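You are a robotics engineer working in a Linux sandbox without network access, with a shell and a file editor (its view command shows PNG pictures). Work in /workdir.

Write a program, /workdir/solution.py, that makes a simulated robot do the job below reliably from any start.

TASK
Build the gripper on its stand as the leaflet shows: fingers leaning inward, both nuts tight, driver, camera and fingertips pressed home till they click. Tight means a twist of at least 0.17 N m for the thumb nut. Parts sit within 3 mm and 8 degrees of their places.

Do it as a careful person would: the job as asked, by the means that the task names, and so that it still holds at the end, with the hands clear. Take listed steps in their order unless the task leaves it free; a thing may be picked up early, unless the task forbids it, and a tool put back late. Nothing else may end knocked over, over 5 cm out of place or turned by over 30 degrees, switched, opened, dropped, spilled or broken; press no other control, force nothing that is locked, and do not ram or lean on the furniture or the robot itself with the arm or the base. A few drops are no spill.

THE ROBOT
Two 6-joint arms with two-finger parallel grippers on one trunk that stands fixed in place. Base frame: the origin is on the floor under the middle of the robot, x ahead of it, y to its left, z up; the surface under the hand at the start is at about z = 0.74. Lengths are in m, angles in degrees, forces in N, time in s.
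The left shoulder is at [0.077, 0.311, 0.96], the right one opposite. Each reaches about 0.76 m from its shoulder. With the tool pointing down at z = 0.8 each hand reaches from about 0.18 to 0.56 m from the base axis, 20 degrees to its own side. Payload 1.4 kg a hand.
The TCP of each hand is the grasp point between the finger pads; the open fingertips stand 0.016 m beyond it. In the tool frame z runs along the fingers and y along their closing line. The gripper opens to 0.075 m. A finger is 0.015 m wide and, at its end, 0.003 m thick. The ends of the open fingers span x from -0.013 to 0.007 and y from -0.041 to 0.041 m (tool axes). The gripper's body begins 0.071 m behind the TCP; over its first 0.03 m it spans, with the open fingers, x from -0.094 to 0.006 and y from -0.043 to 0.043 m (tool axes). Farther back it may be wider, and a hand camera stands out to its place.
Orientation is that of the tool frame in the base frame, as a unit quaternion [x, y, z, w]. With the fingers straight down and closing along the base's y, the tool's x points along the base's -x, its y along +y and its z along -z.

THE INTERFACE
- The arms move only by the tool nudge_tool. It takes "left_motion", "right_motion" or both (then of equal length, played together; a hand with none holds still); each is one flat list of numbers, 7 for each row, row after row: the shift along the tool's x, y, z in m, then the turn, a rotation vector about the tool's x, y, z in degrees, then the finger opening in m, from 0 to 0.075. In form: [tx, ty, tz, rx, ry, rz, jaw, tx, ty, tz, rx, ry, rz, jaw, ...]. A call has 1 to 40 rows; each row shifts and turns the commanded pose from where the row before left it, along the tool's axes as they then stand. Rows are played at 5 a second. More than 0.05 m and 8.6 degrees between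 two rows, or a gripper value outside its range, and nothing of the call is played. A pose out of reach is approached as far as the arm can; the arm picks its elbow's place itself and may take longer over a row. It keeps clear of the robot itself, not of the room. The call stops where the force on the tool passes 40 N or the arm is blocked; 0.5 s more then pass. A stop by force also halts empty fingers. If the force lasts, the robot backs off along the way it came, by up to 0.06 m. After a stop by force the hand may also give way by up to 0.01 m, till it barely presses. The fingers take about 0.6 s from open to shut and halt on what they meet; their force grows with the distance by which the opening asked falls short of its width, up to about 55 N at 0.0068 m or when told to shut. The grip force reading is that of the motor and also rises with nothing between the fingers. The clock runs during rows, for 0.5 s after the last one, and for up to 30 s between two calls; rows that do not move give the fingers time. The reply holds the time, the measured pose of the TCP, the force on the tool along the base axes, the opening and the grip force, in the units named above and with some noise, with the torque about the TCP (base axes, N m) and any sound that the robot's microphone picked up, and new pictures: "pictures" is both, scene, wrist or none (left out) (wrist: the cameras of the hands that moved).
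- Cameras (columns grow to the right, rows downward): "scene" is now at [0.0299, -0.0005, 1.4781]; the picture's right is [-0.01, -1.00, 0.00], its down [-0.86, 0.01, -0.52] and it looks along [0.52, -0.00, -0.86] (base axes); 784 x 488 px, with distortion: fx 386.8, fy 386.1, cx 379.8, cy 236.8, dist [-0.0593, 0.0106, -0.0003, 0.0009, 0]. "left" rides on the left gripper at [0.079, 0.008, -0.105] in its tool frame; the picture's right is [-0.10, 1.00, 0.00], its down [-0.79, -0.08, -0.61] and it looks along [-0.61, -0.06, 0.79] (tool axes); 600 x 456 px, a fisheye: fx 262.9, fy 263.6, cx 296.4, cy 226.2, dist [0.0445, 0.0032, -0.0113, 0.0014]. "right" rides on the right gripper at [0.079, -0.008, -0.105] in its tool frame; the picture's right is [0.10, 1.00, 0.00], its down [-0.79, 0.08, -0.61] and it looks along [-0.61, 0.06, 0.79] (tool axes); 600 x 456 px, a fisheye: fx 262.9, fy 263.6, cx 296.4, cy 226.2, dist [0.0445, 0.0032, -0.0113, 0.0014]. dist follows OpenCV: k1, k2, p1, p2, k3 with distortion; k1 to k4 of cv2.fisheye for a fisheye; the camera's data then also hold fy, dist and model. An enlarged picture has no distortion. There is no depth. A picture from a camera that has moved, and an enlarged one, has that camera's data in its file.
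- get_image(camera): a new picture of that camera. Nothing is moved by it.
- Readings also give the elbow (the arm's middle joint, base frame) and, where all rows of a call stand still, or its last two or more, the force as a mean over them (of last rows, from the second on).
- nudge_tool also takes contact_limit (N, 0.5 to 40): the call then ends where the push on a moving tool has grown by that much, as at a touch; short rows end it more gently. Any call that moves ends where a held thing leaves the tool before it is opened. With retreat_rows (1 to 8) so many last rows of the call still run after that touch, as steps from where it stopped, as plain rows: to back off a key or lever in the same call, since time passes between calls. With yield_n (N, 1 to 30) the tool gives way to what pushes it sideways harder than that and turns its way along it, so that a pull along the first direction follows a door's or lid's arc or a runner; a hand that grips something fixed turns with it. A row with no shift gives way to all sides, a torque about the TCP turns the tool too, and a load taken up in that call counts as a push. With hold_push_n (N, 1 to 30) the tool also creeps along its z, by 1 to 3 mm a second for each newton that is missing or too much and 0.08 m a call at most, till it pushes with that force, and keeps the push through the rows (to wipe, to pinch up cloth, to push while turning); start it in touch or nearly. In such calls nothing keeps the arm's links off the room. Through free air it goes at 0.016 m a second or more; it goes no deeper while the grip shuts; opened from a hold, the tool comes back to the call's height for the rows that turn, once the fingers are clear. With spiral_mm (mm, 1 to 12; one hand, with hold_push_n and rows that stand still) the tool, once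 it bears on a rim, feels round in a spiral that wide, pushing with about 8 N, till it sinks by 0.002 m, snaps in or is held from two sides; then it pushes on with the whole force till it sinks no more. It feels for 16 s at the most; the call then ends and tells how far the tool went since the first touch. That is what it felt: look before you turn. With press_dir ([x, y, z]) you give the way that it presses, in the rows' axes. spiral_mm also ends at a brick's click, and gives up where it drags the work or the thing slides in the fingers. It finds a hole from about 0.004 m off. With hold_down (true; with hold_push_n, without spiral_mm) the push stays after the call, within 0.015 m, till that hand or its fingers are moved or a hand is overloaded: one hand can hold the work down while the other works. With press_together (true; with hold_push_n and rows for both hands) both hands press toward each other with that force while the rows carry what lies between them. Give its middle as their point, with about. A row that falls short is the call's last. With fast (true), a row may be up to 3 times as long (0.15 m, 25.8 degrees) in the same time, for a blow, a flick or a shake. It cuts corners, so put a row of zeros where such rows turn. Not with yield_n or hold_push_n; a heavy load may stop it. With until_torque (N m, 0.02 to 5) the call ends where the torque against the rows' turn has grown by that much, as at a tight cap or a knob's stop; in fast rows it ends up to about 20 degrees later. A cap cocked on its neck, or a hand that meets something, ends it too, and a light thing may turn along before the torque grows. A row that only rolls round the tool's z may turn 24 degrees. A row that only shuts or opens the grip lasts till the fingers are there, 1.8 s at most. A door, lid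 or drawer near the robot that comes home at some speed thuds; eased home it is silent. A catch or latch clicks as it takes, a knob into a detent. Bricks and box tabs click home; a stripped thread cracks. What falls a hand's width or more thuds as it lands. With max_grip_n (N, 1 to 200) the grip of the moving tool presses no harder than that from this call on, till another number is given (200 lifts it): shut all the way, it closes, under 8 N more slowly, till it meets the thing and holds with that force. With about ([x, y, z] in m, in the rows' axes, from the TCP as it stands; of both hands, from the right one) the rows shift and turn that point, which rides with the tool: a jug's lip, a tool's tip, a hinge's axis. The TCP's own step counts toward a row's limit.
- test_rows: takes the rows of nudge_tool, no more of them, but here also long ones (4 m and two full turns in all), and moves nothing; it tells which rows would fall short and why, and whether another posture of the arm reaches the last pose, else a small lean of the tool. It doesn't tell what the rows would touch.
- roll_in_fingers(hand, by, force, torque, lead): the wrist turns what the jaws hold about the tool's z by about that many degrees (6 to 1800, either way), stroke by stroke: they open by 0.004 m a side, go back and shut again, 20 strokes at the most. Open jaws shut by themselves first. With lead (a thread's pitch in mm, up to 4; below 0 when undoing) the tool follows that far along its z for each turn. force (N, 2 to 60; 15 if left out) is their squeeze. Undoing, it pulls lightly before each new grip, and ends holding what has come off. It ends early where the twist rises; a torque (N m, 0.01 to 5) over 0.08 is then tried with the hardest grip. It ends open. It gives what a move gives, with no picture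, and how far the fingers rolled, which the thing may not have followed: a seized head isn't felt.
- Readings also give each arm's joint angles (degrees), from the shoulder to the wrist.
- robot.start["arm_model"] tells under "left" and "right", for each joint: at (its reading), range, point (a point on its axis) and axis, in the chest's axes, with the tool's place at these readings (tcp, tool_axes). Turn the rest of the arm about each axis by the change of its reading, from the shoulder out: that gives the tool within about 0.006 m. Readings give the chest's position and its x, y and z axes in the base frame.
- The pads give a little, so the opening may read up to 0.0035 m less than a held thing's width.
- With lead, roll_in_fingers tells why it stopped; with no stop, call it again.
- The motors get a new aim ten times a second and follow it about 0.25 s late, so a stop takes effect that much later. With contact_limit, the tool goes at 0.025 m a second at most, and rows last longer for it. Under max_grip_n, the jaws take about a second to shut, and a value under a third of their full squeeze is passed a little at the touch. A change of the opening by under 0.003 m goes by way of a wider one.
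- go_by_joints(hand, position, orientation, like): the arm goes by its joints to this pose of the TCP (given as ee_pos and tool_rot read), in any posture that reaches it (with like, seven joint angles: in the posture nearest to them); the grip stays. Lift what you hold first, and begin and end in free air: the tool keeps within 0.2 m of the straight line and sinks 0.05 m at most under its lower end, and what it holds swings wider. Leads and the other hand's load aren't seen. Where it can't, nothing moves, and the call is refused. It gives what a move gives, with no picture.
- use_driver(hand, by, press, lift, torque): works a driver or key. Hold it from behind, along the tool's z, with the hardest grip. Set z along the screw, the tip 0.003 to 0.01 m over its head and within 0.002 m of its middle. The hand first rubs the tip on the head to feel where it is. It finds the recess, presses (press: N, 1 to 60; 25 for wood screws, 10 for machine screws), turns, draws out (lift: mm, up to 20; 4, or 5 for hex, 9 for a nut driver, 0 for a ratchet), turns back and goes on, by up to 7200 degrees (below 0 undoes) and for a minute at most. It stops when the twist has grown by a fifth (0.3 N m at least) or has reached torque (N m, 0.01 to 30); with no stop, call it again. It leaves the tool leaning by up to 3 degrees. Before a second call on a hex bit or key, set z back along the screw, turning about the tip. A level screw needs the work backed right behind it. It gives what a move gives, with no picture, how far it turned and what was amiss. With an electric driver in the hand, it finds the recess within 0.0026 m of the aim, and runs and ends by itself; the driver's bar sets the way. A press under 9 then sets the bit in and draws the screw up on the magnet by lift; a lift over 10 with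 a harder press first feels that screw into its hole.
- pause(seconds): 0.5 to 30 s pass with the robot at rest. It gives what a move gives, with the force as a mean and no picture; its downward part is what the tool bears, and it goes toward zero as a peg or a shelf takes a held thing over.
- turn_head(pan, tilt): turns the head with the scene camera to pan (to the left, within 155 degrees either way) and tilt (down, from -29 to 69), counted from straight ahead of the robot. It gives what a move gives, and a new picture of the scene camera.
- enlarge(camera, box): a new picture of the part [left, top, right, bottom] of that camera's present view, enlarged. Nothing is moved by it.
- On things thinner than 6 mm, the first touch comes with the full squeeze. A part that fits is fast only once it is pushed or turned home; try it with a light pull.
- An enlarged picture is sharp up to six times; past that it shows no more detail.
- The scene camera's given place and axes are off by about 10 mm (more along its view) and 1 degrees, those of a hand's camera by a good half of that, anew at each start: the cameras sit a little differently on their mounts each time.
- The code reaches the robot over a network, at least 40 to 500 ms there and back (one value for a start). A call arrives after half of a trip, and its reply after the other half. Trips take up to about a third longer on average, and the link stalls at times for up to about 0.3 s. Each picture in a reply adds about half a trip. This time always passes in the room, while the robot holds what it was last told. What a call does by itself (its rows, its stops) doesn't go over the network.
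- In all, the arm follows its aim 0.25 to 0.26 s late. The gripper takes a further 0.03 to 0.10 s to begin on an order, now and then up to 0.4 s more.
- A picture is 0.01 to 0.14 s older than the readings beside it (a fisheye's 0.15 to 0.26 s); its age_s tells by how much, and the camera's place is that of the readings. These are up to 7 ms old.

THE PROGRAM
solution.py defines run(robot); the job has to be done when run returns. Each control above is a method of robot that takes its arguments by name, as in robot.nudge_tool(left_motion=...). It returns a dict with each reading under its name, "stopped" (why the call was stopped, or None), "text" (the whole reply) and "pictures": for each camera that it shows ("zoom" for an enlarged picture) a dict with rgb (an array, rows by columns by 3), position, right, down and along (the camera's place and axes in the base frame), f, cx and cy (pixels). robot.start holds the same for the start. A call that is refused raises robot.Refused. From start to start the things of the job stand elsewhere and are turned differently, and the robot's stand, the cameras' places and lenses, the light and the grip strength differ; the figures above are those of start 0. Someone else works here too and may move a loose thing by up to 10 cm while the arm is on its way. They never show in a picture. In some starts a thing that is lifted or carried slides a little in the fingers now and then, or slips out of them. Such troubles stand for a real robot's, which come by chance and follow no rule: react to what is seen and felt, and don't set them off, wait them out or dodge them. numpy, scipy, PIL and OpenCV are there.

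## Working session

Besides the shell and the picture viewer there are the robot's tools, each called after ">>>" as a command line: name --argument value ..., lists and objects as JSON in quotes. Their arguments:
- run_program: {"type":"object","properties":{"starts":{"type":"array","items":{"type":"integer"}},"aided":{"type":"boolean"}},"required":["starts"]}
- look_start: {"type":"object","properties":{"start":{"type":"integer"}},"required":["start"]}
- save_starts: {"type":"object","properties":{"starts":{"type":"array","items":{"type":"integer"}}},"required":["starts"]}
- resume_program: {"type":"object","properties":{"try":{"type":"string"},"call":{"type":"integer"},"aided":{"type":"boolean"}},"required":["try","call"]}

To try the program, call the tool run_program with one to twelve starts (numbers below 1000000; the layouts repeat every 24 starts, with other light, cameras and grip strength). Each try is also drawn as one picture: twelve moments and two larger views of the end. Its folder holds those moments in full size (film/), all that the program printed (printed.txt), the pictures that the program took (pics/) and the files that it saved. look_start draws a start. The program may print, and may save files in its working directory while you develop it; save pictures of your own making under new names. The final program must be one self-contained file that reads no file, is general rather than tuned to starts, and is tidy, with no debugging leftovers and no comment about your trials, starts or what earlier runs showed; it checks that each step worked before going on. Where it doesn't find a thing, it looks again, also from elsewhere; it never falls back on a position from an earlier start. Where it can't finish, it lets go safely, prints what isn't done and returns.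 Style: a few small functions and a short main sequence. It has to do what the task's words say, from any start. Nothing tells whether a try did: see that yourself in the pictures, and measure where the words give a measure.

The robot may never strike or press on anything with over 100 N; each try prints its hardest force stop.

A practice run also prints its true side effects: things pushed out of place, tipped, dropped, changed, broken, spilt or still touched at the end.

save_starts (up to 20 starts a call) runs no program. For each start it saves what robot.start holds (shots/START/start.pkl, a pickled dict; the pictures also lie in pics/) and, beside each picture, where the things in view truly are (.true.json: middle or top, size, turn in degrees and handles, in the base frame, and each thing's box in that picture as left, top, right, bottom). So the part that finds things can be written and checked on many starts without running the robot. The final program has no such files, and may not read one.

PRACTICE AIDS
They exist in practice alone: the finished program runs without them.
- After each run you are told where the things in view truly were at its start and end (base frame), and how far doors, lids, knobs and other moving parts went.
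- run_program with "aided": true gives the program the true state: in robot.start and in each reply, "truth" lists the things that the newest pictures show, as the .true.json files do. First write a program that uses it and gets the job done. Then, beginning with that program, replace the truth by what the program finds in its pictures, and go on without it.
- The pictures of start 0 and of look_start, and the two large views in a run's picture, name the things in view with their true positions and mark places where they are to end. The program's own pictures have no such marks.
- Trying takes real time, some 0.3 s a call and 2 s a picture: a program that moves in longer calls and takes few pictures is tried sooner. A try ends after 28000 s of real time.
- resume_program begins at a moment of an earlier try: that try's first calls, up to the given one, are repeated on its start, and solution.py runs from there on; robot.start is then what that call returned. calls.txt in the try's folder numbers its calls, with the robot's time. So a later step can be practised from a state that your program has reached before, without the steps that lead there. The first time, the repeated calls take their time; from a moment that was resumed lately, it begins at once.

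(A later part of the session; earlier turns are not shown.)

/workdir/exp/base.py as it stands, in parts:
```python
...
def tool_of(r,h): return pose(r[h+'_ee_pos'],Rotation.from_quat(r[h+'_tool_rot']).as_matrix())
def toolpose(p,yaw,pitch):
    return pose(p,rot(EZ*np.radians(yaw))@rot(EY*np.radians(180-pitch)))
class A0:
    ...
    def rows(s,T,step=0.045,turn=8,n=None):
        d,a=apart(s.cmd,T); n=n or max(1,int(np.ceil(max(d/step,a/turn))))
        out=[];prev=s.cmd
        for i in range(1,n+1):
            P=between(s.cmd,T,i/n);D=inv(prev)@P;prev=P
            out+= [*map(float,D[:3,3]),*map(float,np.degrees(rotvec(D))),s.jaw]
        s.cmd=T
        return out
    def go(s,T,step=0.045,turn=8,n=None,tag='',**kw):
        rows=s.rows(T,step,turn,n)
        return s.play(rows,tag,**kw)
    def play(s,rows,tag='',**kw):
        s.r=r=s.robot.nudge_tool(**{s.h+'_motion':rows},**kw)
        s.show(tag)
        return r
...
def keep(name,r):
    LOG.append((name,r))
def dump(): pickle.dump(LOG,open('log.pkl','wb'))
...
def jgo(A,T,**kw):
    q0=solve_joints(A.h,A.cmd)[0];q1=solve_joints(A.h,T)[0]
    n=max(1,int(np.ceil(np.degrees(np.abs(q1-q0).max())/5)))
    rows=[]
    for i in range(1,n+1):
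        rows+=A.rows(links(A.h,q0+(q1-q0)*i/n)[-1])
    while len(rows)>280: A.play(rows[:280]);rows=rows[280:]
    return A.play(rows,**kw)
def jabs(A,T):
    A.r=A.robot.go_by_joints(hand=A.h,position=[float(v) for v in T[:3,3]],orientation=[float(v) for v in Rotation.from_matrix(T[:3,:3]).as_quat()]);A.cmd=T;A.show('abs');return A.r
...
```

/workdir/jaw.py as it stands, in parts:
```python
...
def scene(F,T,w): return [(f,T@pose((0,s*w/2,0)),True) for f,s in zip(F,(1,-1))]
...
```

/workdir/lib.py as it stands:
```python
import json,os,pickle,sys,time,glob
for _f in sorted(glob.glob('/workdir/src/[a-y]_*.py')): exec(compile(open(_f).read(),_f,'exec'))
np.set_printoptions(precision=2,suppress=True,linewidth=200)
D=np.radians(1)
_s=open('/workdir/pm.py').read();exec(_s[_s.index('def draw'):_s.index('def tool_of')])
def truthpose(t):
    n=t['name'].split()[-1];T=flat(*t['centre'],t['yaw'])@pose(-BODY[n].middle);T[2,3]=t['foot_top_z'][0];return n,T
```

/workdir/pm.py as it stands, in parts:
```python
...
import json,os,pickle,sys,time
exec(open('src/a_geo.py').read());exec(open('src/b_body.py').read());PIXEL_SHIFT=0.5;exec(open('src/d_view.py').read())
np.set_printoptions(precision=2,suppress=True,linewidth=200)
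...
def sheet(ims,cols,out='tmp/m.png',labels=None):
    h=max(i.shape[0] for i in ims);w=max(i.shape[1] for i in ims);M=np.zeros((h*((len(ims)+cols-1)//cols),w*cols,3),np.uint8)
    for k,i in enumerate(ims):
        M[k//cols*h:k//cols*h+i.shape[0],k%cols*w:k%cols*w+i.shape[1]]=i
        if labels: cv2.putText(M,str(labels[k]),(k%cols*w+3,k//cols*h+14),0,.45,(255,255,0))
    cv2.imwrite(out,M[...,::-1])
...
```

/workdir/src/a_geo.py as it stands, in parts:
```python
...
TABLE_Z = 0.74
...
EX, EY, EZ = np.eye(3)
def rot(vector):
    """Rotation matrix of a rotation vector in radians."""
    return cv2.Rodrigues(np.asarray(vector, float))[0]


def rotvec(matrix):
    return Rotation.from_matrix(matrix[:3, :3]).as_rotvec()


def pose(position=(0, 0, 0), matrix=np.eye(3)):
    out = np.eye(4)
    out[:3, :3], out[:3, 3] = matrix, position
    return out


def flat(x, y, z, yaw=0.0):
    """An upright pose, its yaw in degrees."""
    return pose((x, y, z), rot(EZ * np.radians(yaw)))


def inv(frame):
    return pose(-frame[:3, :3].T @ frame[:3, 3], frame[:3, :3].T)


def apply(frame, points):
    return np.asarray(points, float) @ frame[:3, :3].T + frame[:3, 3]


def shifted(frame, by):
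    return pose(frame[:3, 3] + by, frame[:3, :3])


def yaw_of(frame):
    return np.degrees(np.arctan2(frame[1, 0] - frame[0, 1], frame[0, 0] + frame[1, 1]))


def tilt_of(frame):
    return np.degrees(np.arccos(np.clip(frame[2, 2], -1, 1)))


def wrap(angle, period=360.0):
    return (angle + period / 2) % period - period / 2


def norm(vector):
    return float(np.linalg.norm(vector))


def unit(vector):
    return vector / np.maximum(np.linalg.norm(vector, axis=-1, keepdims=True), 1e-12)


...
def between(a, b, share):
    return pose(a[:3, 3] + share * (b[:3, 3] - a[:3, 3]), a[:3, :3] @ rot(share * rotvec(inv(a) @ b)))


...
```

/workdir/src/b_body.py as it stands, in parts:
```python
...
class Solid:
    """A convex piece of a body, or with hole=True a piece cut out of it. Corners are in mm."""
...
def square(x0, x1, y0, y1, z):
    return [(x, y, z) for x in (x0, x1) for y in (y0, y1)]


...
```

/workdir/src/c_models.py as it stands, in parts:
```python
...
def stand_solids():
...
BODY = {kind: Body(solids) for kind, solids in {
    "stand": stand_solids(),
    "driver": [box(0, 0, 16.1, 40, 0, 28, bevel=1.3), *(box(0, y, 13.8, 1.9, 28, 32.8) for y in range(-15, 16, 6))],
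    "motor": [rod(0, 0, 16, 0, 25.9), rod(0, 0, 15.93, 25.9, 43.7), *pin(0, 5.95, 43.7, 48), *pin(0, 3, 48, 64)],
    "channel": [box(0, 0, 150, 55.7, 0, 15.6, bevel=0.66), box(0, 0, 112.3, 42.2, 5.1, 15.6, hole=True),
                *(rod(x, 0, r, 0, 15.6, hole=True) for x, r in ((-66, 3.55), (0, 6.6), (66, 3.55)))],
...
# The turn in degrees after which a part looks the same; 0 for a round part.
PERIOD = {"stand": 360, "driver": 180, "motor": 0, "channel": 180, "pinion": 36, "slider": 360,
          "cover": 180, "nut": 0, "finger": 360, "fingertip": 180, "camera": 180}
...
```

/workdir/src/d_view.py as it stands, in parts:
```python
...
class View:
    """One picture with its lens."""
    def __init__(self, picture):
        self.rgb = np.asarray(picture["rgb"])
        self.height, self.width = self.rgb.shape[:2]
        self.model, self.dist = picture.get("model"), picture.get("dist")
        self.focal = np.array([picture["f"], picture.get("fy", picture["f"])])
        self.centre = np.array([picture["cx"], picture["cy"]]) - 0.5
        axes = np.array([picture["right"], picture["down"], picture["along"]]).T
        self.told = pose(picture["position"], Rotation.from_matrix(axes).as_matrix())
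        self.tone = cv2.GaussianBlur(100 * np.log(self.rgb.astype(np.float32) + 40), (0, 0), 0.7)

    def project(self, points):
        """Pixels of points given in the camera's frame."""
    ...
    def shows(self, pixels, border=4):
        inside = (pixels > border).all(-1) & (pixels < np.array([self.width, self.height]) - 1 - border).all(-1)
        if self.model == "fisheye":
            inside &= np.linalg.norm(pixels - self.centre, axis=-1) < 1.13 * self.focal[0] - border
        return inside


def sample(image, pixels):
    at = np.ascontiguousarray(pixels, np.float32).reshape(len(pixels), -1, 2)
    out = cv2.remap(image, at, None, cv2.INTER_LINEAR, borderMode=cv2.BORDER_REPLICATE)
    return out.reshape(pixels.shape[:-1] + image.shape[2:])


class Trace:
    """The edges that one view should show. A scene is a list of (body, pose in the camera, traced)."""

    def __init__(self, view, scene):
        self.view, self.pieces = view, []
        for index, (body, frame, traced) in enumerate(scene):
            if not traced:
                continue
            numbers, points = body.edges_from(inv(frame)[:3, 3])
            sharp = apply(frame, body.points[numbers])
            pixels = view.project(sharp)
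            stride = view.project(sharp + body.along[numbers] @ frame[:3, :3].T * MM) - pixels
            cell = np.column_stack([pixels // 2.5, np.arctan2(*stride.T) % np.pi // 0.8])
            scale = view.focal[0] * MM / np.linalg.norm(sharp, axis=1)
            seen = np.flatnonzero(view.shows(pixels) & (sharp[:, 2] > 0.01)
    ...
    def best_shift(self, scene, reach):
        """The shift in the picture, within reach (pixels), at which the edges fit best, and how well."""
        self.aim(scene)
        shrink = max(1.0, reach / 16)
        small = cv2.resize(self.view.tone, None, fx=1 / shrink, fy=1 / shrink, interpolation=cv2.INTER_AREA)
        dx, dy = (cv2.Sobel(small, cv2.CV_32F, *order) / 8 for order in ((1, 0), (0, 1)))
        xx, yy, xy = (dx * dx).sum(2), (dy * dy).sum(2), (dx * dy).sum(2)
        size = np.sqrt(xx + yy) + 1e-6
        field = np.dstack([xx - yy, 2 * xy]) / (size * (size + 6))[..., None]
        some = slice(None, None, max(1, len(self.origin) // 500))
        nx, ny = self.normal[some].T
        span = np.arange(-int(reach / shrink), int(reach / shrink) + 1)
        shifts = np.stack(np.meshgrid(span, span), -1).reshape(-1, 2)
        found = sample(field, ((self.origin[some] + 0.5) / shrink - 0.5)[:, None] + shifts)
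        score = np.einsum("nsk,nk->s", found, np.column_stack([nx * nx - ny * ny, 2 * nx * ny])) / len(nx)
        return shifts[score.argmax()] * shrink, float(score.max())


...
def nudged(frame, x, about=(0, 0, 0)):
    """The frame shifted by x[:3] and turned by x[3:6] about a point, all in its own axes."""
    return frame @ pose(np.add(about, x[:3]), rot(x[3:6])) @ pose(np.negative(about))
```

View /workdir/tmp/m.png

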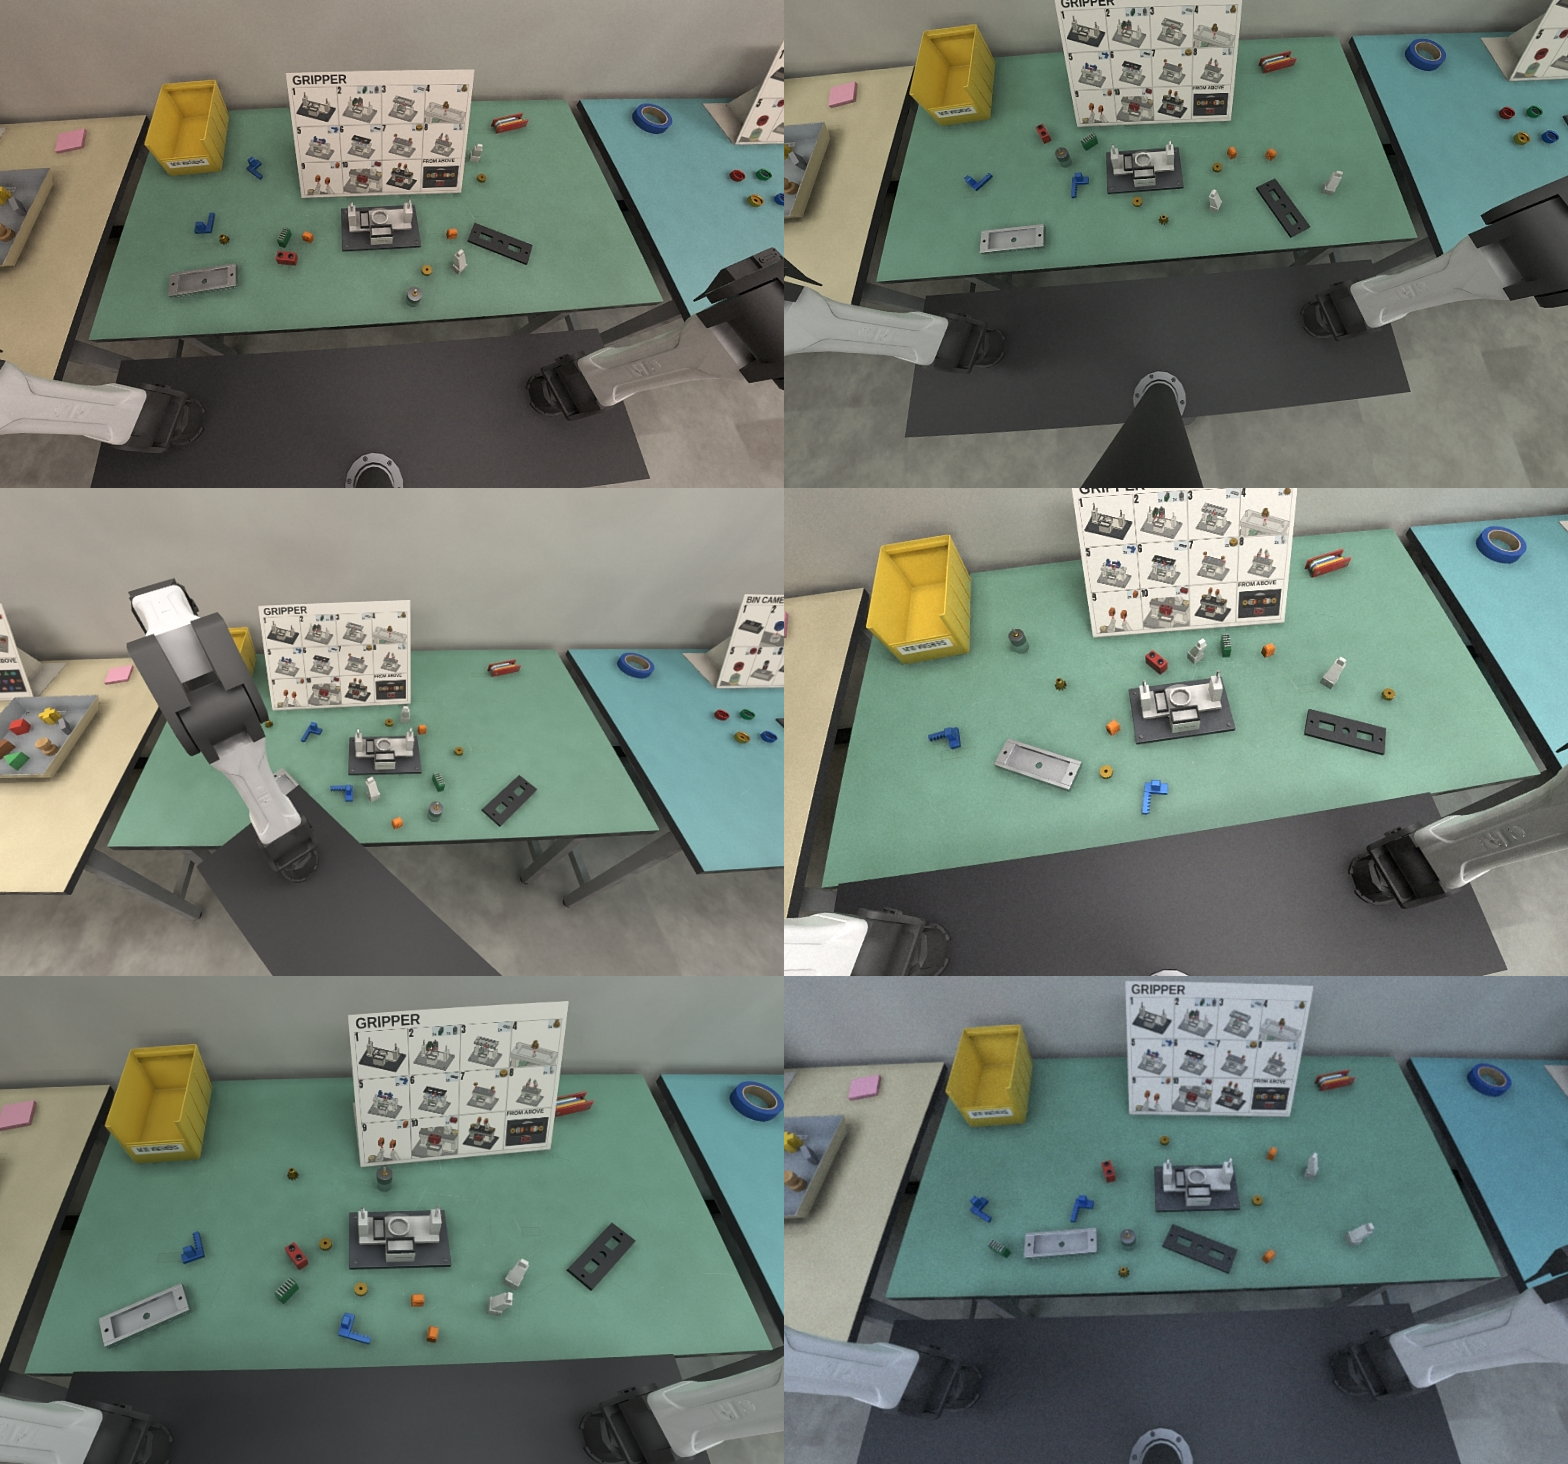

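```bash
cd /workdir && rm -f tmp/m.png && cat > t7.py <<'EOF'
exec(open('lib.py').read())
from scipy.optimize import least_squares
TR=pickle.load(open('truth24.pkl','rb'));print(type(TR),len(TR))
out={}
for s in range(12):
    L=pickle.load(open(f'runs/009_start{s}/log.pkl','rb'));r=L[0][1];v=View(r['pictures']['scene'])
    W=[truthpose(t) for t in r['truth'] if t['name']!='leaflet']
    f=max((Fit([v],lambda x:[[(BODY[n],inv(nudged(v.told,x))@T,True) for n,T in W]],[.01]*3+[D]*3,6,15,start=[0,0,z,0,0,0]) for z in(-.015,0,.015)),key=lambda f:f.quality)
    print(s,f.x/([MM]*3+[D]*3),round(f.quality,2),[t for t in r['truth'] if t['name']=='leaflet'][:s<2])
    out[s]=(nudged(v.told,f.x),W)
pickle.dump(out,open('tmp/scenecam.pkl','wb'))
def ground(s,px,z):
    L=pickle.load(open(f'runs/009_start{s}/log.pkl','rb'));v=View(L[0][1]['pictures']['scene'])
    return least_squares(lambda p:v.project(apply(inv(out[s][0]),[*p,z]))-px,[.3,0]).x*1000
print('platform',[ground(2,p,.893) for p in((927-784,296),(1346-784,259),(1410-784,391),(906-784,436),(1160-784,397))])
for s,P in((7,((360,1167),(551,1149),(569,1001),(348,1014))),(1,((301,197+976),(463,194+976),(474,69+976),(285,72+976)))):
    P=np.array(P)-[0,976];print('leaflet',[ground(s,p,.74) for p in P[:2]],[[ground(s,p,z) for p in P[2:]] for z in(1.006,)])
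print('bin',[ground(7,np.array(p)-[0,976],z) for p,z in(((133,1160),.74),((200,1160),.74),((123,1049),.86),((201,1045),.86),((105,1131),.86),((190,1130),.86))])
t=TR[7];print([x for x in (t.values() if isinstance(t,dict) else t) if 'leaf' in str(x)])
EOF
python t7.py
```

```text
<class 'dict'> 24
0 [-10.27  -0.15  -4.11  -0.09  -0.19  -0.21] 0.87 []
1 [ -3.25  -6.46 -14.87  -1.05   1.05  -0.33] 0.81 []
2 [ 7.22  0.36 -4.02 -0.35 -0.17 -0.1 ] 0.87 []
3 [-15.16   0.25  -3.03   0.43   0.07  -0.77] 0.84 []
4 [-0.29  8.54 -6.82  0.9  -0.01 -0.19] 0.7 []
5 [-6.17  1.26 25.03 -0.42  0.24  0.55] 0.87 []
6 [ -1.93 -19.92   9.64  -0.88   1.07  -0.5 ] 0.69 []
7 [ -2.62 -10.98 -16.96  -0.32   0.21   0.07] 0.87 []
8 [ -5.92   1.32 -10.26  -0.68   0.31  -0.45] 0.81 []
9 [ -2.65   2.59 -13.14  -0.76  -0.98   0.76] 0.82 []
10 [-6.84  6.29  6.36 -0.77  1.05 -0.14] 0.81 []
11 [ 2.13  5.42 -2.35 -0.02 -1.32 -0.04] 0.86 []
platform [array([153.66, 405.28]), array([ 158.23, -362.56]), array([ -73.77, -409.5 ]), array([-71.88, 407.11]), array([-41.15,  -1.18])]
leaflet [array([602.5 ,  22.15]), array([ 640.95, -401.56])] [[array([ 784.8 , -383.35]), array([750.16,  33.9 ])]]
leaflet [array([582.96, 148.67]), array([ 566.61, -279.99])] [[array([ 719.49, -275.96]), array([729.33, 144.71])]]
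bin [array([638.64, 522.72]), array([633.02, 371.61]), array([861.92, 550.14]), array([865.14, 372.48]), array([616.73, 516.17]), array([611.95, 346.21])]
[]
```

```bash
cd /workdir && python - <<'EOF'
s=open('src/c_models.py').read()
s=s.replace('''    "stand": stand_solids(),
''','''    "stand": stand_solids(),
    "leaflet": [Solid(square(-212.5, 212.5, 0, 1, 1) + square(-212.5, 212.5, 147, 148, 266)),
                Solid(square(-205, 205, 3, 187, 0) + square(-205, 205, 146, 147, 260), drawn=False)],
''').replace('PERIOD = {"stand": 360, "driver": 180, "motor": 0, "channel": 180, "pinion": 36, "slider": 360,','PERIOD = {"stand": 360, "leaflet": 360, "driver": 180, "motor": 0, "channel": 180, "pinion": 36, "slider": 360,')
open('src/c_models.py','w').write(s)
s=open('src/d_view.py').read()
s=s.replace('''        return inside

''','''        return inside

    def cover(self, scene):
        """A mask of the pixels that the bodies of a scene cover."""
        mask = np.zeros((self.height, self.width), np.uint8)
        for body, frame, _ in scene:
            for solid in body.filled:
                corners = apply(frame, solid.corners)
                if corners[:, 2].min() > 0.005:
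                    cv2.fillConvexPoly(mask, cv2.convexHull((8 * self.project(corners)).astype(np.int32)), 1, shift=3)
        return mask

    def grain(self, shrink):
        """The direction and sureness of the edge at each pixel of the shrunk picture."""
        if shrink not in self.grains:
            small = cv2.resize(self.tone, None, fx=1 / shrink, fy=1 / shrink, interpolation=cv2.INTER_AREA)
            dx, dy = (cv2.Sobel(small, cv2.CV_32F, *order) / 8 for order in ((1, 0), (0, 1)))
            xx, yy, xy = (dx * dx).sum(2), (dy * dy).sum(2), (dx * dy).sum(2)
            size = np.sqrt(xx + yy) + 1e-6
            self.grains[shrink] = np.dstack([xx - yy, 2 * xy]) / (size * (size + 6))[..., None]
        return self.grains[shrink]

''',1)
s=s.replace('''(0, 0), 0.7)
''','''(0, 0), 0.7)
        self.grains = {}
''',1)
a=s.index('        shrink = max(1.0, reach / 16)');b=s.index('        some = slice(')
s=s[:a]+'        shrink = max(1, round(reach / 13))\n'+s[b:]
s=s.replace('found = sample(field,','found = sample(self.view.grain(shrink),').replace('len(self.origin) // 500','len(self.origin) // 250')
open('src/d_view.py','w').write(s)
EOF
cat > t8.py <<'EOF'
exec(open('lib.py').read())
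CAM=pickle.load(open('tmp/scenecam.pkl','rb'))
CELL=.002
GROUND=np.dstack(np.meshgrid(np.arange(-.1,1.,CELL),np.arange(-.95,.95,CELL),indexing='ij')+(np.full((550,950),TABLE_Z),))
def ortho(v,cam):
    P=apply(inv(cam),GROUND);px=v.project(P);seen=v.shows(px)&(P[...,2]>0)
    tone=np.log(sample(v.rgb,px).astype(np.float32)+12);tone=cv2.GaussianBlur(tone,(0,0),.8)
    hue=tone-tone.mean(2,keepdims=True)
    green=seen&(hue[...,1]-hue[...,0]>.2)&(hue[...,1]-hue[...,2]>-.12)&(np.hypot(GROUND[...,0],GROUND[...,1])<.7)
    mat=seen&(np.linalg.norm(hue-np.median(hue[green],0),axis=2)<.09)
    w=mat.astype(np.float32)[...,None]
    back=cv2.blur(tone*w,(61,61))/(cv2.blur(w,(61,61))[...,None]+1e-6)
    return tone-back,mat,seen
ST={};ims=[]
for s in range(12):
    L=pickle.load(open(f'runs/009_start{s}/log.pkl','rb'));v=View(L[0][1]['pictures']['scene']);cam,W=CAM[s]
    t=time.time();rel,mat,seen=ortho(v,cam);px=v.project(apply(inv(cam),GROUND))
    lum=rel.mean(2);odd=(np.linalg.norm(rel-lum[...,None],axis=2)/.13)**2+(lum/np.where(lum>0,.25,.5))**2>1
    for n,T in W:
        m=sample(cv2.dilate(v.cover([(BODY[n],inv(cam)@T,1)]),np.ones((3,3))),px)>0
        ST.setdefault(n,[]).append(np.r_[lum[m&odd].mean(),(rel[...,0]-rel[...,1])[m&odd].mean(),(rel[...,2]-rel[...,1])[m&odd].mean(),(m&odd).sum()*4,(m&odd).sum()/m.sum()])
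    if s in(1,4,6,10):
        im=sample(v.rgb,px);im[~odd]=im[~odd]//3;ims.append(im[::-1,::-1][50:480])
for n in ST: a=np.array(ST[n]);print(n,np.median(a,0),a.std(0),a.min(0)[3:])
sheet(ims,2)
EOF
python t8.py
```

```text
motor [  -0.26    0.2     0.02 1052.      0.38] [  0.11   0.02   0.02 194.68   0.04] [764.     0.33]
channel [   0.16    0.24    0.11 8430.      0.71] [  0.08   0.01   0.   594.32   0.06] [8108.      0.68]
pinion [ -0.55   0.24  -0.36 668.     0.61] [  0.08   0.02   0.05 115.74   0.04] [444.     0.52]
cover [  -0.6     0.19    0.1  8154.      0.73] [  0.04   0.01   0.   316.91   0.02] [7500.      0.69]
slider [  -0.38   -0.16    0.43 2032.      0.77] [  0.09   0.01   0.01 197.51   0.04] [1712.      0.69]
finger [   0.17    0.21    0.07 1460.      0.6 ] [  0.09   0.01   0.01 318.49   0.05] [772.     0.43]
driver [ -0.65  -0.27  -0.16 742.     0.36] [  0.05   0.04   0.02 277.4    0.08] [304.     0.21]
nut [ -0.3    0.3   -0.37 768.     0.75] [ 0.09  0.02  0.02 48.78  0.06] [672.     0.65]
fingertip [  -0.22    0.5    -0.31 1020.      0.85] [  0.06   0.02   0.03 146.62   0.04] [684.    0.8]
camera [  -0.44    0.65    0.04 2076.      0.82] [  0.2    0.12   0.02 341.39   0.05] [1756.      0.78]
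```

View /workdir/tmp/m.png

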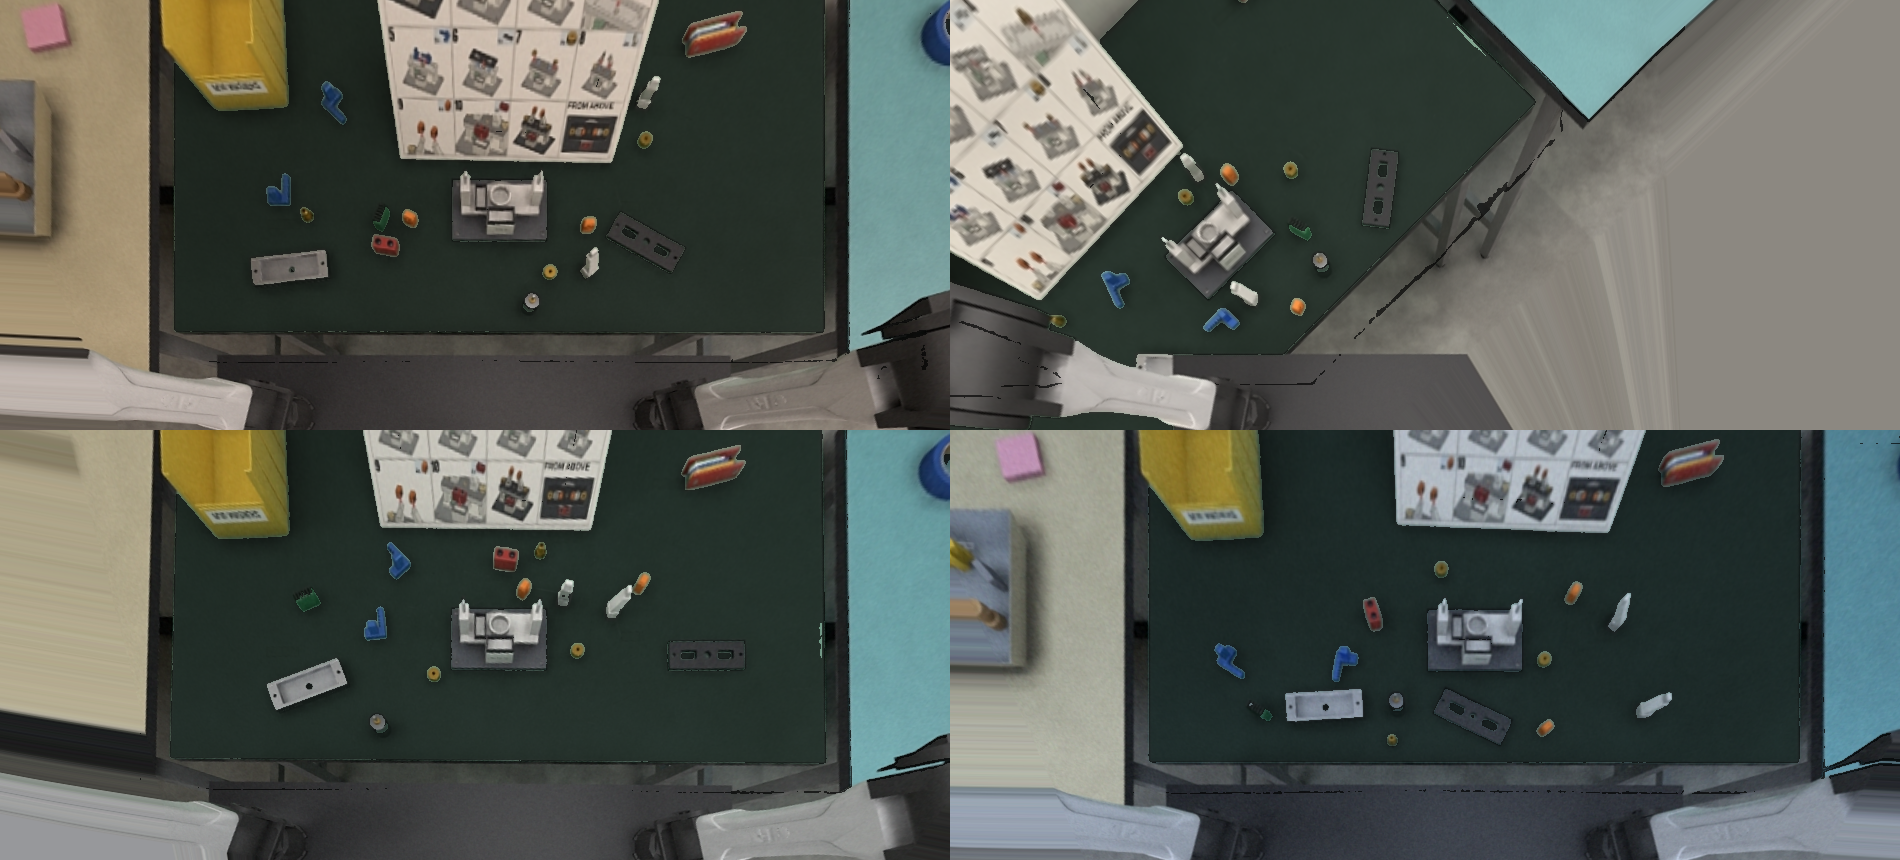

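```bash
cd /workdir && rm -f tmp/m.png && cat > src/e_find.py <<'EOF'


# ---------------------------------------------------------------- finding things on the mat

DEG = np.radians(1)
CELL = 2.5 * MM
GROUND = np.dstack(np.broadcast_arrays(np.arange(-0.1, 1, CELL)[:, None], np.arange(-1, 1, CELL), TABLE_Z))

# Against the mat: lightness, red less green and blue less green (logarithms), and the patch's area in mm2.
LOOKS = {"stand": (-0.2, 0.23, 0.1, 23000), "channel": (0.16, 0.24, 0.11, 8400), "cover": (-0.6, 0.2, 0.1, 8000),
         "slider": (-0.38, -0.16, 0.43, 2000), "camera": (-0.44, 0.65, 0.04, 2000),
         "fingertip": (-0.22, 0.5, -0.31, 1000), "nut": (-0.3, 0.3, -0.37, 770), "pinion": (-0.55, 0.24, -0.36, 670),
         "finger": (0.17, 0.21, 0.07, 1460), "motor": (-0.2, 0.21, 0.03, 1050), "driver": (-0.65, -0.27, -0.16, 650)}


class Thing:
    def __init__(self, kind, frame):
        self.kind, self.body, self.frame = kind, BODY[kind], frame
        self.loose = kind not in ("stand", "leaflet")

    @property
    def middle(self):
        return apply(self.frame, self.body.middle)


def scene_of(things, camera, traced=True):
    back = inv(camera)
    return [(thing.body, back @ thing.frame, traced) for thing in things]


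class TopView:
    """A picture laid flat on the table, as colours relative to the mat."""

    def __init__(self, view, camera):
        self.view, self.camera = view, camera
        points = apply(inv(camera), GROUND)
        self.pixels = view.project(points)
        seen = view.shows(self.pixels) & (points[..., 2] > 0)
        tone = cv2.GaussianBlur(np.log(sample(view.rgb, self.pixels).astype(np.float32) + 12), (0, 0), 0.6)
        hue = tone[..., ::2] - tone[..., 1:2]
        green = seen & (hue[..., 0] < -0.15) & (hue[..., 1] < 0.12) & (np.hypot(*GROUND.T[:2]).T < 0.7)
        self.mat = seen & (np.linalg.norm(hue - (np.median(hue[green], 0) if green.any() else 9), axis=2) < 0.1)
        weight = cv2.erode(self.mat.astype(np.uint8), np.ones((5, 5)))
        tone -= cv2.blur(tone * weight[..., None], (51, 51)) / (cv2.blur(1.0 * weight, (51, 51))[..., None] + 1e-6)
        self.colour = np.dstack([tone.mean(2), tone[..., ::2] - tone[..., 1:2]])
        self.inside = np.zeros_like(weight)
        wide = cv2.findNonZero(cv2.morphologyEx(weight, cv2.MORPH_OPEN, np.ones((9, 9))))
        if wide is not None:
            cv2.fillConvexPoly(self.inside, cv2.convexHull(wide), 1)
        self.inside = seen & (self.inside > 0)

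    def spots(self, kind, known):
        """Where the middle of such a part may be, the likeliest first, leaving out the known scene."""
        *colour, area = LOOKS[kind]
        way = unit(np.array(colour[1:]))
        along, across = self.colour[..., 1:] @ way, self.colour[..., 1:] @ (way[1], -way[0])
        taken = sample(cv2.dilate(self.view.cover(known), np.ones((3, 3))), self.pixels) > 0
        mask = (self.inside & ~taken & (along > 0.13) & (abs(across) < 0.05 + 0.35 * along)).astype(np.float32)
        size = 0.45 * np.sqrt(area) * MM / CELL
        near = cv2.GaussianBlur(mask, (0, 0), size)
        peak = near - cv2.GaussianBlur(near, (0, 0), 1.7 * size)
        tops = np.argwhere((peak > 0.1) & (peak == cv2.dilate(peak, np.ones((int(2 * size) * 2 + 1,) * 2))))
        mean = cv2.GaussianBlur(self.colour * mask[..., None], (0, 0), size)
        found, eye = [], self.camera[:3, 3]
        for at in map(tuple, tops):
            odd = norm([*((mean[at] / near[at] - colour) / (0.2, 0.1, 0.08)), np.log(peak[at] / 0.35) / 0.25])
            found.append((odd, GROUND[at] + (eye - GROUND[at]) * 0.7 * BODY[kind].middle[2] / (eye[2] - TABLE_Z)))
        return [spot for odd, spot in sorted(found, key=lambda item: item[0]) if odd < 5.5]


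def slid(frame, x):
    """The frame shifted by x[:3] and turned by x[3] about the vertical."""
    return pose(frame[:3, 3] + x[:3], rot(EZ * x[3]) @ frame[:3, :3])


def recognise(view, camera, kind, spot, known, rest=np.eye(4)):
    """The pose in which such a part, lying near the spot, fits the picture best, and how well it fits."""
    body, back = BODY[kind], inv(camera)
    scale = view.focal[0] / norm(spot - camera[:3, 3])
    sweep = scale * (0.006 + 0.3 * body.radius)
    period = 360 if tilt_of(rest) > 1 else PERIOD[kind] or 1
    hiding = [(other, frame, False) for other, frame, _ in known]
    tried = []
    for yaw in np.arange(0, period, 12):
        frame = flat(*spot[:2], TABLE_Z, yaw) @ pose(-apply(rest, body.middle) * (1, 1, 0)) @ rest
        trace = Trace(view, [(body, back @ frame, True)])
        if len(trace.owner) > 20:
            tried.append((trace.best_shift([(body, back @ frame, True)], sweep)[1], frame))
    best = (0.0, None)
    for _, frame in sorted(tried, key=lambda item: -item[0])[:4]:
        fit = Fit([view], lambda x: [[(body, back @ slid(frame, x), True)] + hiding],
                  [0.02, 0.02, 0.001, 0.2], max(5, sweep / 4), sweep)
        best = max(best, (fit.quality, slid(frame, fit.x)), key=lambda item: item[0])
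    return best


def level(camera, frame):
    """The camera's pose, changed as little as it takes to make a thing that it saw stand flat on the table."""
    axis = np.cross(frame[:3, 2], EZ)
    turned = pose(camera[:3, 3], rot(axis) @ camera[:3, :3])
    return shifted(turned, EZ * (TABLE_Z - (turned @ inv(camera) @ frame)[2, 3]))
EOF
cat > t9.py <<'EOF'
exec(open('lib.py').read())
CAM=pickle.load(open('tmp/scenecam.pkl','rb'));OUT={};ims=[]
for s in range(12):
    L=pickle.load(open(f'runs/009_start{s}/log.pkl','rb'));v=View(L[0][1]['pictures']['scene']);true,W=CAM[s];Z=[View(r['pictures']['zoom']) for _,r in L[1:]]
    t0=time.time();top=TopView(v,v.told);sp=top.spots('stand',[])
    q,T=recognise(v,v.told,'stand',sp[0],[])
    S=BODY['stand'];f=Fit([Z[-1]],lambda x:[[(S,inv(v.told)@nudged(T,x),True)]],[.02]*3+[2*D]*3,14,10);T=nudged(T,f.x)
    cam=level(v.told,T);T=cam@inv(v.told)@T;E=true@inv(cam);things=[Thing('stand',T)]
    ql,Tl=max((recognise(v,cam,'leaflet',apply(T,(x,.28,.1)),[]) for x in(-.1,.1)),key=lambda a:a[0]);things.append(Thing('leaflet',Tl))
    print(s,len(sp),'stand',round(q,2),round(f.quality,2),(E@T)[:3,3]*1000,round(yaw_of(E@T),1),'tilt err',round(tilt_of(E),2),'leaf',round(ql,2),(inv(T)@Tl)[:2,3]*1000,round(yaw_of(inv(T)@Tl)),round(time.time()-t0,1))
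    OUT[s]=[('stand',E@T),('leaflet',E@Tl)]+W
    top=TopView(v,cam);line=''
    for kind in list(LOOKS)[1:]:
        line+=' '+kind
        for spot in top.spots(kind,scene_of(things,cam)):
            d=[norm((apply(E,spot)-apply(F,BODY[n].middle))[:2]) for n,F in W];k=int(np.argmin(d))
            if d[k]>.04: line+=' x';continue
            q,F=recognise(Z[k],cam,kind,spot,scene_of(things,cam))
            if W[k][0]!=kind: line+=f' ({W[k][0]} {q:.2f})';continue
            e=inv(W[k][1])@E@F;things.append(Thing(kind,F));a=wrap(yaw_of(e),PERIOD[kind] or .01);line+=f' {q:.2f}'+(f'[!{norm(e[:3,3])*1000:.0f}mm {a:.0f}]' if norm(e[:3,3])>.003 or abs(a)>3 else '')
    print('  ',line,len(things)-2,len(W),round(time.time()-t0,1))
pickle.dump(OUT,open('tmp/layouts.pkl','wb'))
EOF
python t9.py
```

```text
0 5 stand 0.86 0.87 [534.47  50.22 741.49] -90.1 tilt err 0.14 leaf 0.98 [ 62.28 235.29] -3 1.4
    channel 0.34[!2mm -3] x (cover 0.37) x cover 0.99 x slider 0.87 0.90 camera 0.87 x x (pinion 0.37) (finger 0.32) (finger 0.29) x fingertip 0.80 0.95 (nut 0.40) (nut 0.37) x (pinion 0.47) x x nut 0.77 0.74 (pinion 0.48) x x x x pinion 0.70 x x x x x finger 0.79 0.94 x x (motor 0.37) x motor x 0.85 x x (driver 0.31) x x driver 0.85 14 14 5.2
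1 4 stand 0.8 0.93 [485.04 -49.58 741.05] -90.0 tilt err 0.12 leaf 0.96 [14.08 93.39] -1 1.6
    channel 0.81 x (cover 0.46) (finger 0.14) cover 0.97 x slider 0.93 0.94 camera 0.92 x (finger 0.31) (finger 0.33) fingertip 0.93 0.97 (nut 0.36) (nut 0.38) x x (pinion 0.38) x nut 0.77 0.84 (pinion 0.42) x x x x pinion 0.86 x x x x x finger 0.85 0.88 x (motor 0.27) x x motor 0.83 x x x x x driver 0.92 14 14 5.3
2 5 stand 0.83 0.91 [484.38   0.22 741.11] -90.1 tilt err 0.17 leaf 0.98 [ 36.91 141.75] -2 1.5
    channel 0.37[!3mm 3] x (cover 0.42) (finger 0.07) x cover 0.99 x slider 0.85 0.91 camera 0.88 x (finger 0.24) (motor 0.19) x (finger 0.31) fingertip 0.94 0.96 (nut 0.33) (nut 0.35) x x (pinion 0.47) nut 0.81 0.82 (pinion 0.47) x x x pinion 0.87 x x x x x finger 0.87 0.80 x (motor 0.23) x x motor 0.89 x x x x x driver 0.92 14 14 5.3
3 4 stand 0.82 0.9 [484.21 -99.57 741.8 ] -90.1 tilt err 0.09 leaf 0.93 [-29.57 174.62] -2 1.4
    channel 0.56 x (cover 0.41) cover 0.99 x slider 0.95 0.88 camera x 0.88 (motor 0.41) (finger 0.33) x fingertip 0.96 0.95 (nut 0.44) (nut 0.47) x x x x (pinion 0.38) x nut 0.79 0.88 x (pinion 0.55) x x x x pinion 0.88 x x x finger 0.87 0.92 x (motor 0.43) x motor 0.88 x x x x x driver 0.86 14 14 4.9
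4 6 stand 0.81 0.91 [412.68 413.06 742.12] -45.0 tilt err 0.21 leaf 0.97 [-121.45  176.36] 2 1.6
    channel x (camera 0.09) x x (cover 0.15) x (finger 0.16) cover x 0.92 x x x (camera 0.08) x slider 0.88 0.82 camera x x x x x (motor 0.18) (finger 0.36) (channel 0.27) fingertip 0.94 0.93 (nut 0.35) (nut 0.34) x (pinion 0.40) nut 0.81[!3mm 0] 0.84 (pinion 0.35) pinion 0.81[!4mm 0] finger 0.89 0.95[!4mm -0] x (channel 0.24) (motor 0.32) x x x x x x x motor 0.84 x x x x x (channel 0.25) x x (pinion 0.22) x x x x driver 0.88 12 14 5.9
5 5 stand 0.56 0.91 [ 435.53 -100.12  739.95] -90.1 tilt err 0.23 leaf 0.97 [ 55.46 189.46] -3 1.4
    channel 0.82 (cover 0.25) x cover 0.99 slider 0.84 0.93 camera 0.84 x x (motor 0.31) (finger 0.33) (finger 0.32) x fingertip 0.96 1.00 (nut 0.35) (nut 0.35) x x (motor 0.37) x nut 0.78 0.81 x x (pinion 0.46) x x x x pinion 0.85 x x x x finger 0.93 0.90 x (motor 0.29) x motor 0.88 x x x x x driver 0.82 14 14 5.3
6 5 stand 0.81 0.92 [485.95 -48.63 742.69] -90.4 tilt err 1.13 leaf 0.96 [-27.18 219.39] 0 1.5
    channel 0.86[!6mm -0] x (cover 0.27) (finger 0.13) x cover 0.98[!3mm -1] x slider 0.94[!4mm -1] 0.90 camera x 0.84 x (motor 0.21) (finger 0.33) (finger 0.26) x fingertip 0.68 0.93 (nut 0.38) (nut 0.37) x x (pinion 0.40) x nut 0.80[!4mm 0] 0.80[!5mm 0] (pinion 0.40) x x x x pinion 0.88 x x x x x finger 0.82 0.92 x (motor 0.33) x motor 0.84[!8mm -0] x x x x x driver 0.80[!4mm -1] 14 14 5.6
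7 5 stand 0.69 0.91 [435.2  -49.64 740.81] -90.0 tilt err 0.11 leaf 0.93 [139.17 188.88] 5 1.5
    channel 0.30[!3mm 3] (cover 0.48) x (finger 0.13) cover 0.98 x slider 0.96 0.93 camera 0.94 x (motor 0.24) (finger 0.25) (finger 0.28) fingertip 0.94 0.79 (nut 0.34) (nut 0.33) x x (pinion 0.33) x nut 0.83 0.83 x (pinion 0.40) x x x x pinion 0.88 x x x x x finger 0.81 0.93 x (motor 0.28) x motor 0.87 x x x driver 0.81 14 14 5.2
8 5 stand 0.83 0.89 [484.38 -49.28 741.57] -89.9 tilt err 0.16 leaf 0.99 [102.76 172.9 ] 1 1.5
    channel 0.74 x (finger 0.07) (cover 0.47) cover 0.99 x slider 0.92 0.91 camera 0.92 x (motor 0.19) x (finger 0.37) fingertip 0.65 0.92 (nut 0.34) (nut 0.30) x x x (pinion 0.35) x (motor 0.31) nut 0.83 0.82 (pinion 0.35) x x x x pinion 0.88 x x x x finger 0.88 0.84 x (motor 0.21) x x motor 0.86 x x x driver 0.88 14 14 5.2
9 5 stand 0.85 0.9 [434.88 -99.6  741.57] -90.0 tilt err 0.19 leaf 0.97 [ 67.07 214.6 ] -3 1.4
    channel 0.36[!4mm -3] x (cover 0.48) cover 0.99 x slider 0.93 0.91 camera 0.89 x x (motor 0.25) (finger 0.32) (finger 0.31) fingertip 0.82 0.90 (nut 0.38) (nut 0.36) x x x (pinion 0.38) x x nut 0.76 0.74 (pinion 0.42) x x x x x pinion 0.89 x x x x finger 0.92 0.84 x (motor 0.27) x motor 0.89 x x x x driver 0.92 14 14 5.1
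10 4 stand 0.67 0.85 [484.21 -99.58 742.09] -90.0 tilt err 0.15 leaf 0.96 [ 56.81 216.95] -2 1.6
    channel 0.89 x (cover 0.36) (finger 0.18) (finger 0.21) cover 0.99 x slider 0.95 0.88 camera 0.85 x x (motor 0.32) (finger 0.25) (finger 0.36) fingertip 0.80[!3mm 1] 0.85 (nut 0.46) (nut 0.43) x (pinion 0.43) x x x nut 0.85 0.81 (pinion 0.45) x x x x pinion 0.80 x x x x finger 0.88 0.80 x (motor 0.36) x x motor 0.81 x x x x (driver 0.36) driver 0.85 14 14 5.7
11 5 stand 0.81 0.86 [534.6  -99.7  741.62] -89.9 tilt err 0.13 leaf 0.98 [-30.03 209.28] -7 1.3
    channel 0.34[!4mm -3] x (cover 0.19) x (finger 0.09) cover 0.99 x slider 0.91 0.85 camera 0.94 x x (motor 0.16) x (finger 0.26) (finger 0.21) fingertip 0.81 0.95 (nut 0.35) x x x (pinion 0.38) nut 0.85 0.79 (pinion 0.38) x x x x x pinion 0.88 x x x finger 0.85 0.81 x (motor 0.32) x motor 0.82 x x x x driver 0.93 14 14 5.0
```

```bash
cd /workdir && python - <<'EOF'
s=open('exp/base.py').read()
s=s.replace('''            P=between(s.cmd,T,i/n);D=inv(prev)@P;prev=P
            out+= [*map(float,D[:3,3]),*map(float,np.degrees(rotvec(D))),s.jaw]
        s.cmd=T''','''            P=between(s.cmd,T,i/n);D=inv(prev)@P;a,b=D[:3,3].round(4),np.degrees(rotvec(D)).round(2);prev=prev@pose(a,rot(np.radians(b)))
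            out+= [*map(float,a),*map(float,b),s.jaw]
        s.cmd=prev''')
open('exp/base.py','w').write(s)
EOF
cat > exp/e6.py <<'EOF'
def run(robot):
    try: run2(robot)
    finally: dump()
def extra(r): print('   ',[l for l in r['text'].split('\n') if not l.startswith(('left_','right_','chest','head','time','right joints'))])
def run2(robot):
    h='right';A=A0(robot,h)
    for T in (toolpose([.44,-.25,.775],10,0),toolpose([.52,-.22,.775],20,35),toolpose([.47,-.25,.775],80,25)):
        A.jaw=0.0
        jgo(A,shifted(T,[0,0,.05]));A.go(T,n=4)
        for k in range(14):
            r=A.play(A.rows(shifted(T,[0,0,-.004*k]),n=2)+A.rows(A.cmd,n=2),tag=str(k),**({'pictures':'wrist'} if k%2 else {}));r['cmd']=A.cmd;keep('p',r)
            if r['stopped'] or r[h+'_ft_force'][2]>26: extra(r);break
        if r['stopped']: A.cmd=tool_of(r,h)
        A.go(T,n=5,tag='up');A.go(T,n=3,tag='up')
        r=A.go(shifted(T,[0,0,-.05]),n=10,tag='contact',contact_limit=5);extra(r)
        if r['stopped']: A.cmd=tool_of(r,h)
        A.go(A.cmd,n=3,tag='still')
        U=shifted(A.cmd,[0,0,.005]);A.go(U,n=4,tag='up')
        r=A.go(A.cmd,n=10,tag='push',hold_push_n=15,press_dir=[float(v) for v in -A.cmd[2,:3]]);extra(r)
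        A.go(A.cmd,n=3,tag='still')
        A.go(shifted(A.cmd,[0,0,.008]),n=4,tag='up')
        r=A.go(A.cmd,n=3,tag='spiral',hold_push_n=10,spiral_mm=3,press_dir=[float(v) for v in -A.cmd[2,:3]]);extra(r)
        A.go(A.cmd,n=3,tag='still')
        A.go(shifted(A.cmd,[0,0,.06]),n=6,tag='up');A.go(A.cmd,n=3,tag='still');A.cmd=tool_of(A.r,h);jabs(A,A.cmd)
EOF
cat src/a_geo.py exp/base.py exp/e6.py > solution.py
```

```text
(no output)
```

>>> run_program --starts '[7]' --aided true

```text
start 7: the program ran to its end; ended at 164 s after 74 calls; force stops 0; side effects: none; picture: runs/010_start7/film.png
truly, at the start (base frame, m): gear motor middle [0.553, -0.027, 0.772], turned -155.0 degrees; guide channel middle [0.283, 0.405, 0.748], turned -65.0 degrees; pinion middle [0.584, 0.165, 0.751], turned 81.0 degrees; slotted cover middle [0.378, -0.437, 0.744], turned -50.0 degrees; toothed slider middle [0.253, 0.031, 0.757], turned 73.0 degrees; gripper finger middle [0.282, -0.217, 0.774], turned 76.0 degrees; toothed slider middle [0.417, 0.349, 0.757], turned -159.0 degrees; gripper finger middle [0.334, -0.256, 0.774], turned 144.0 degrees; motor driver middle [0.321, 0.155, 0.756], turned -131.0 degrees; thumb nut middle [0.322, 0.023, 0.747], turned -102.0 degrees; rubber fingertip middle [0.236, -0.097, 0.753], turned 76.0 degrees; thumb nut middle [0.415, 0.09, 0.747], turned -67.0 degrees; rubber fingertip middle [0.298, -0.076, 0.753], turned 180.0 degrees; palm camera middle [0.39, 0.142, 0.754], turned -144.0 degrees
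truly, at the end (base frame, m): gear motor middle [0.553, -0.027, 0.772], turned -155.0 degrees; guide channel middle [0.283, 0.405, 0.748], turned -65.0 degrees; pinion middle [0.584, 0.165, 0.751], turned 81.0 degrees; slotted cover middle [0.378, -0.437, 0.744], turned -50.0 degrees; toothed slider middle [0.253, 0.031, 0.757], turned 73.0 degrees; gripper finger middle [0.282, -0.217, 0.774], turned 76.0 degrees; toothed slider middle [0.417, 0.349, 0.757], turned -159.0 degrees; gripper finger middle [0.334, -0.256, 0.774], turned 144.0 degrees; motor driver middle [0.321, 0.155, 0.756], turned -131.0 degrees; thumb nut middle [0.322, 0.023, 0.747], turned -102.0 degrees; rubber fingertip middle [0.236, -0.097, 0.753], turned 76.0 degrees; thumb nut middle [0.415, 0.09, 0.747], turned -67.0 degrees; rubber fingertip middle [0.298, -0.076, 0.753], turned 180.0 degrees; palm camera middle [0.39, 0.142, 0.754], turned -144.0 degrees; leaflet middle [0.715, -0.179, 0.873], turned -85.0 degrees
```

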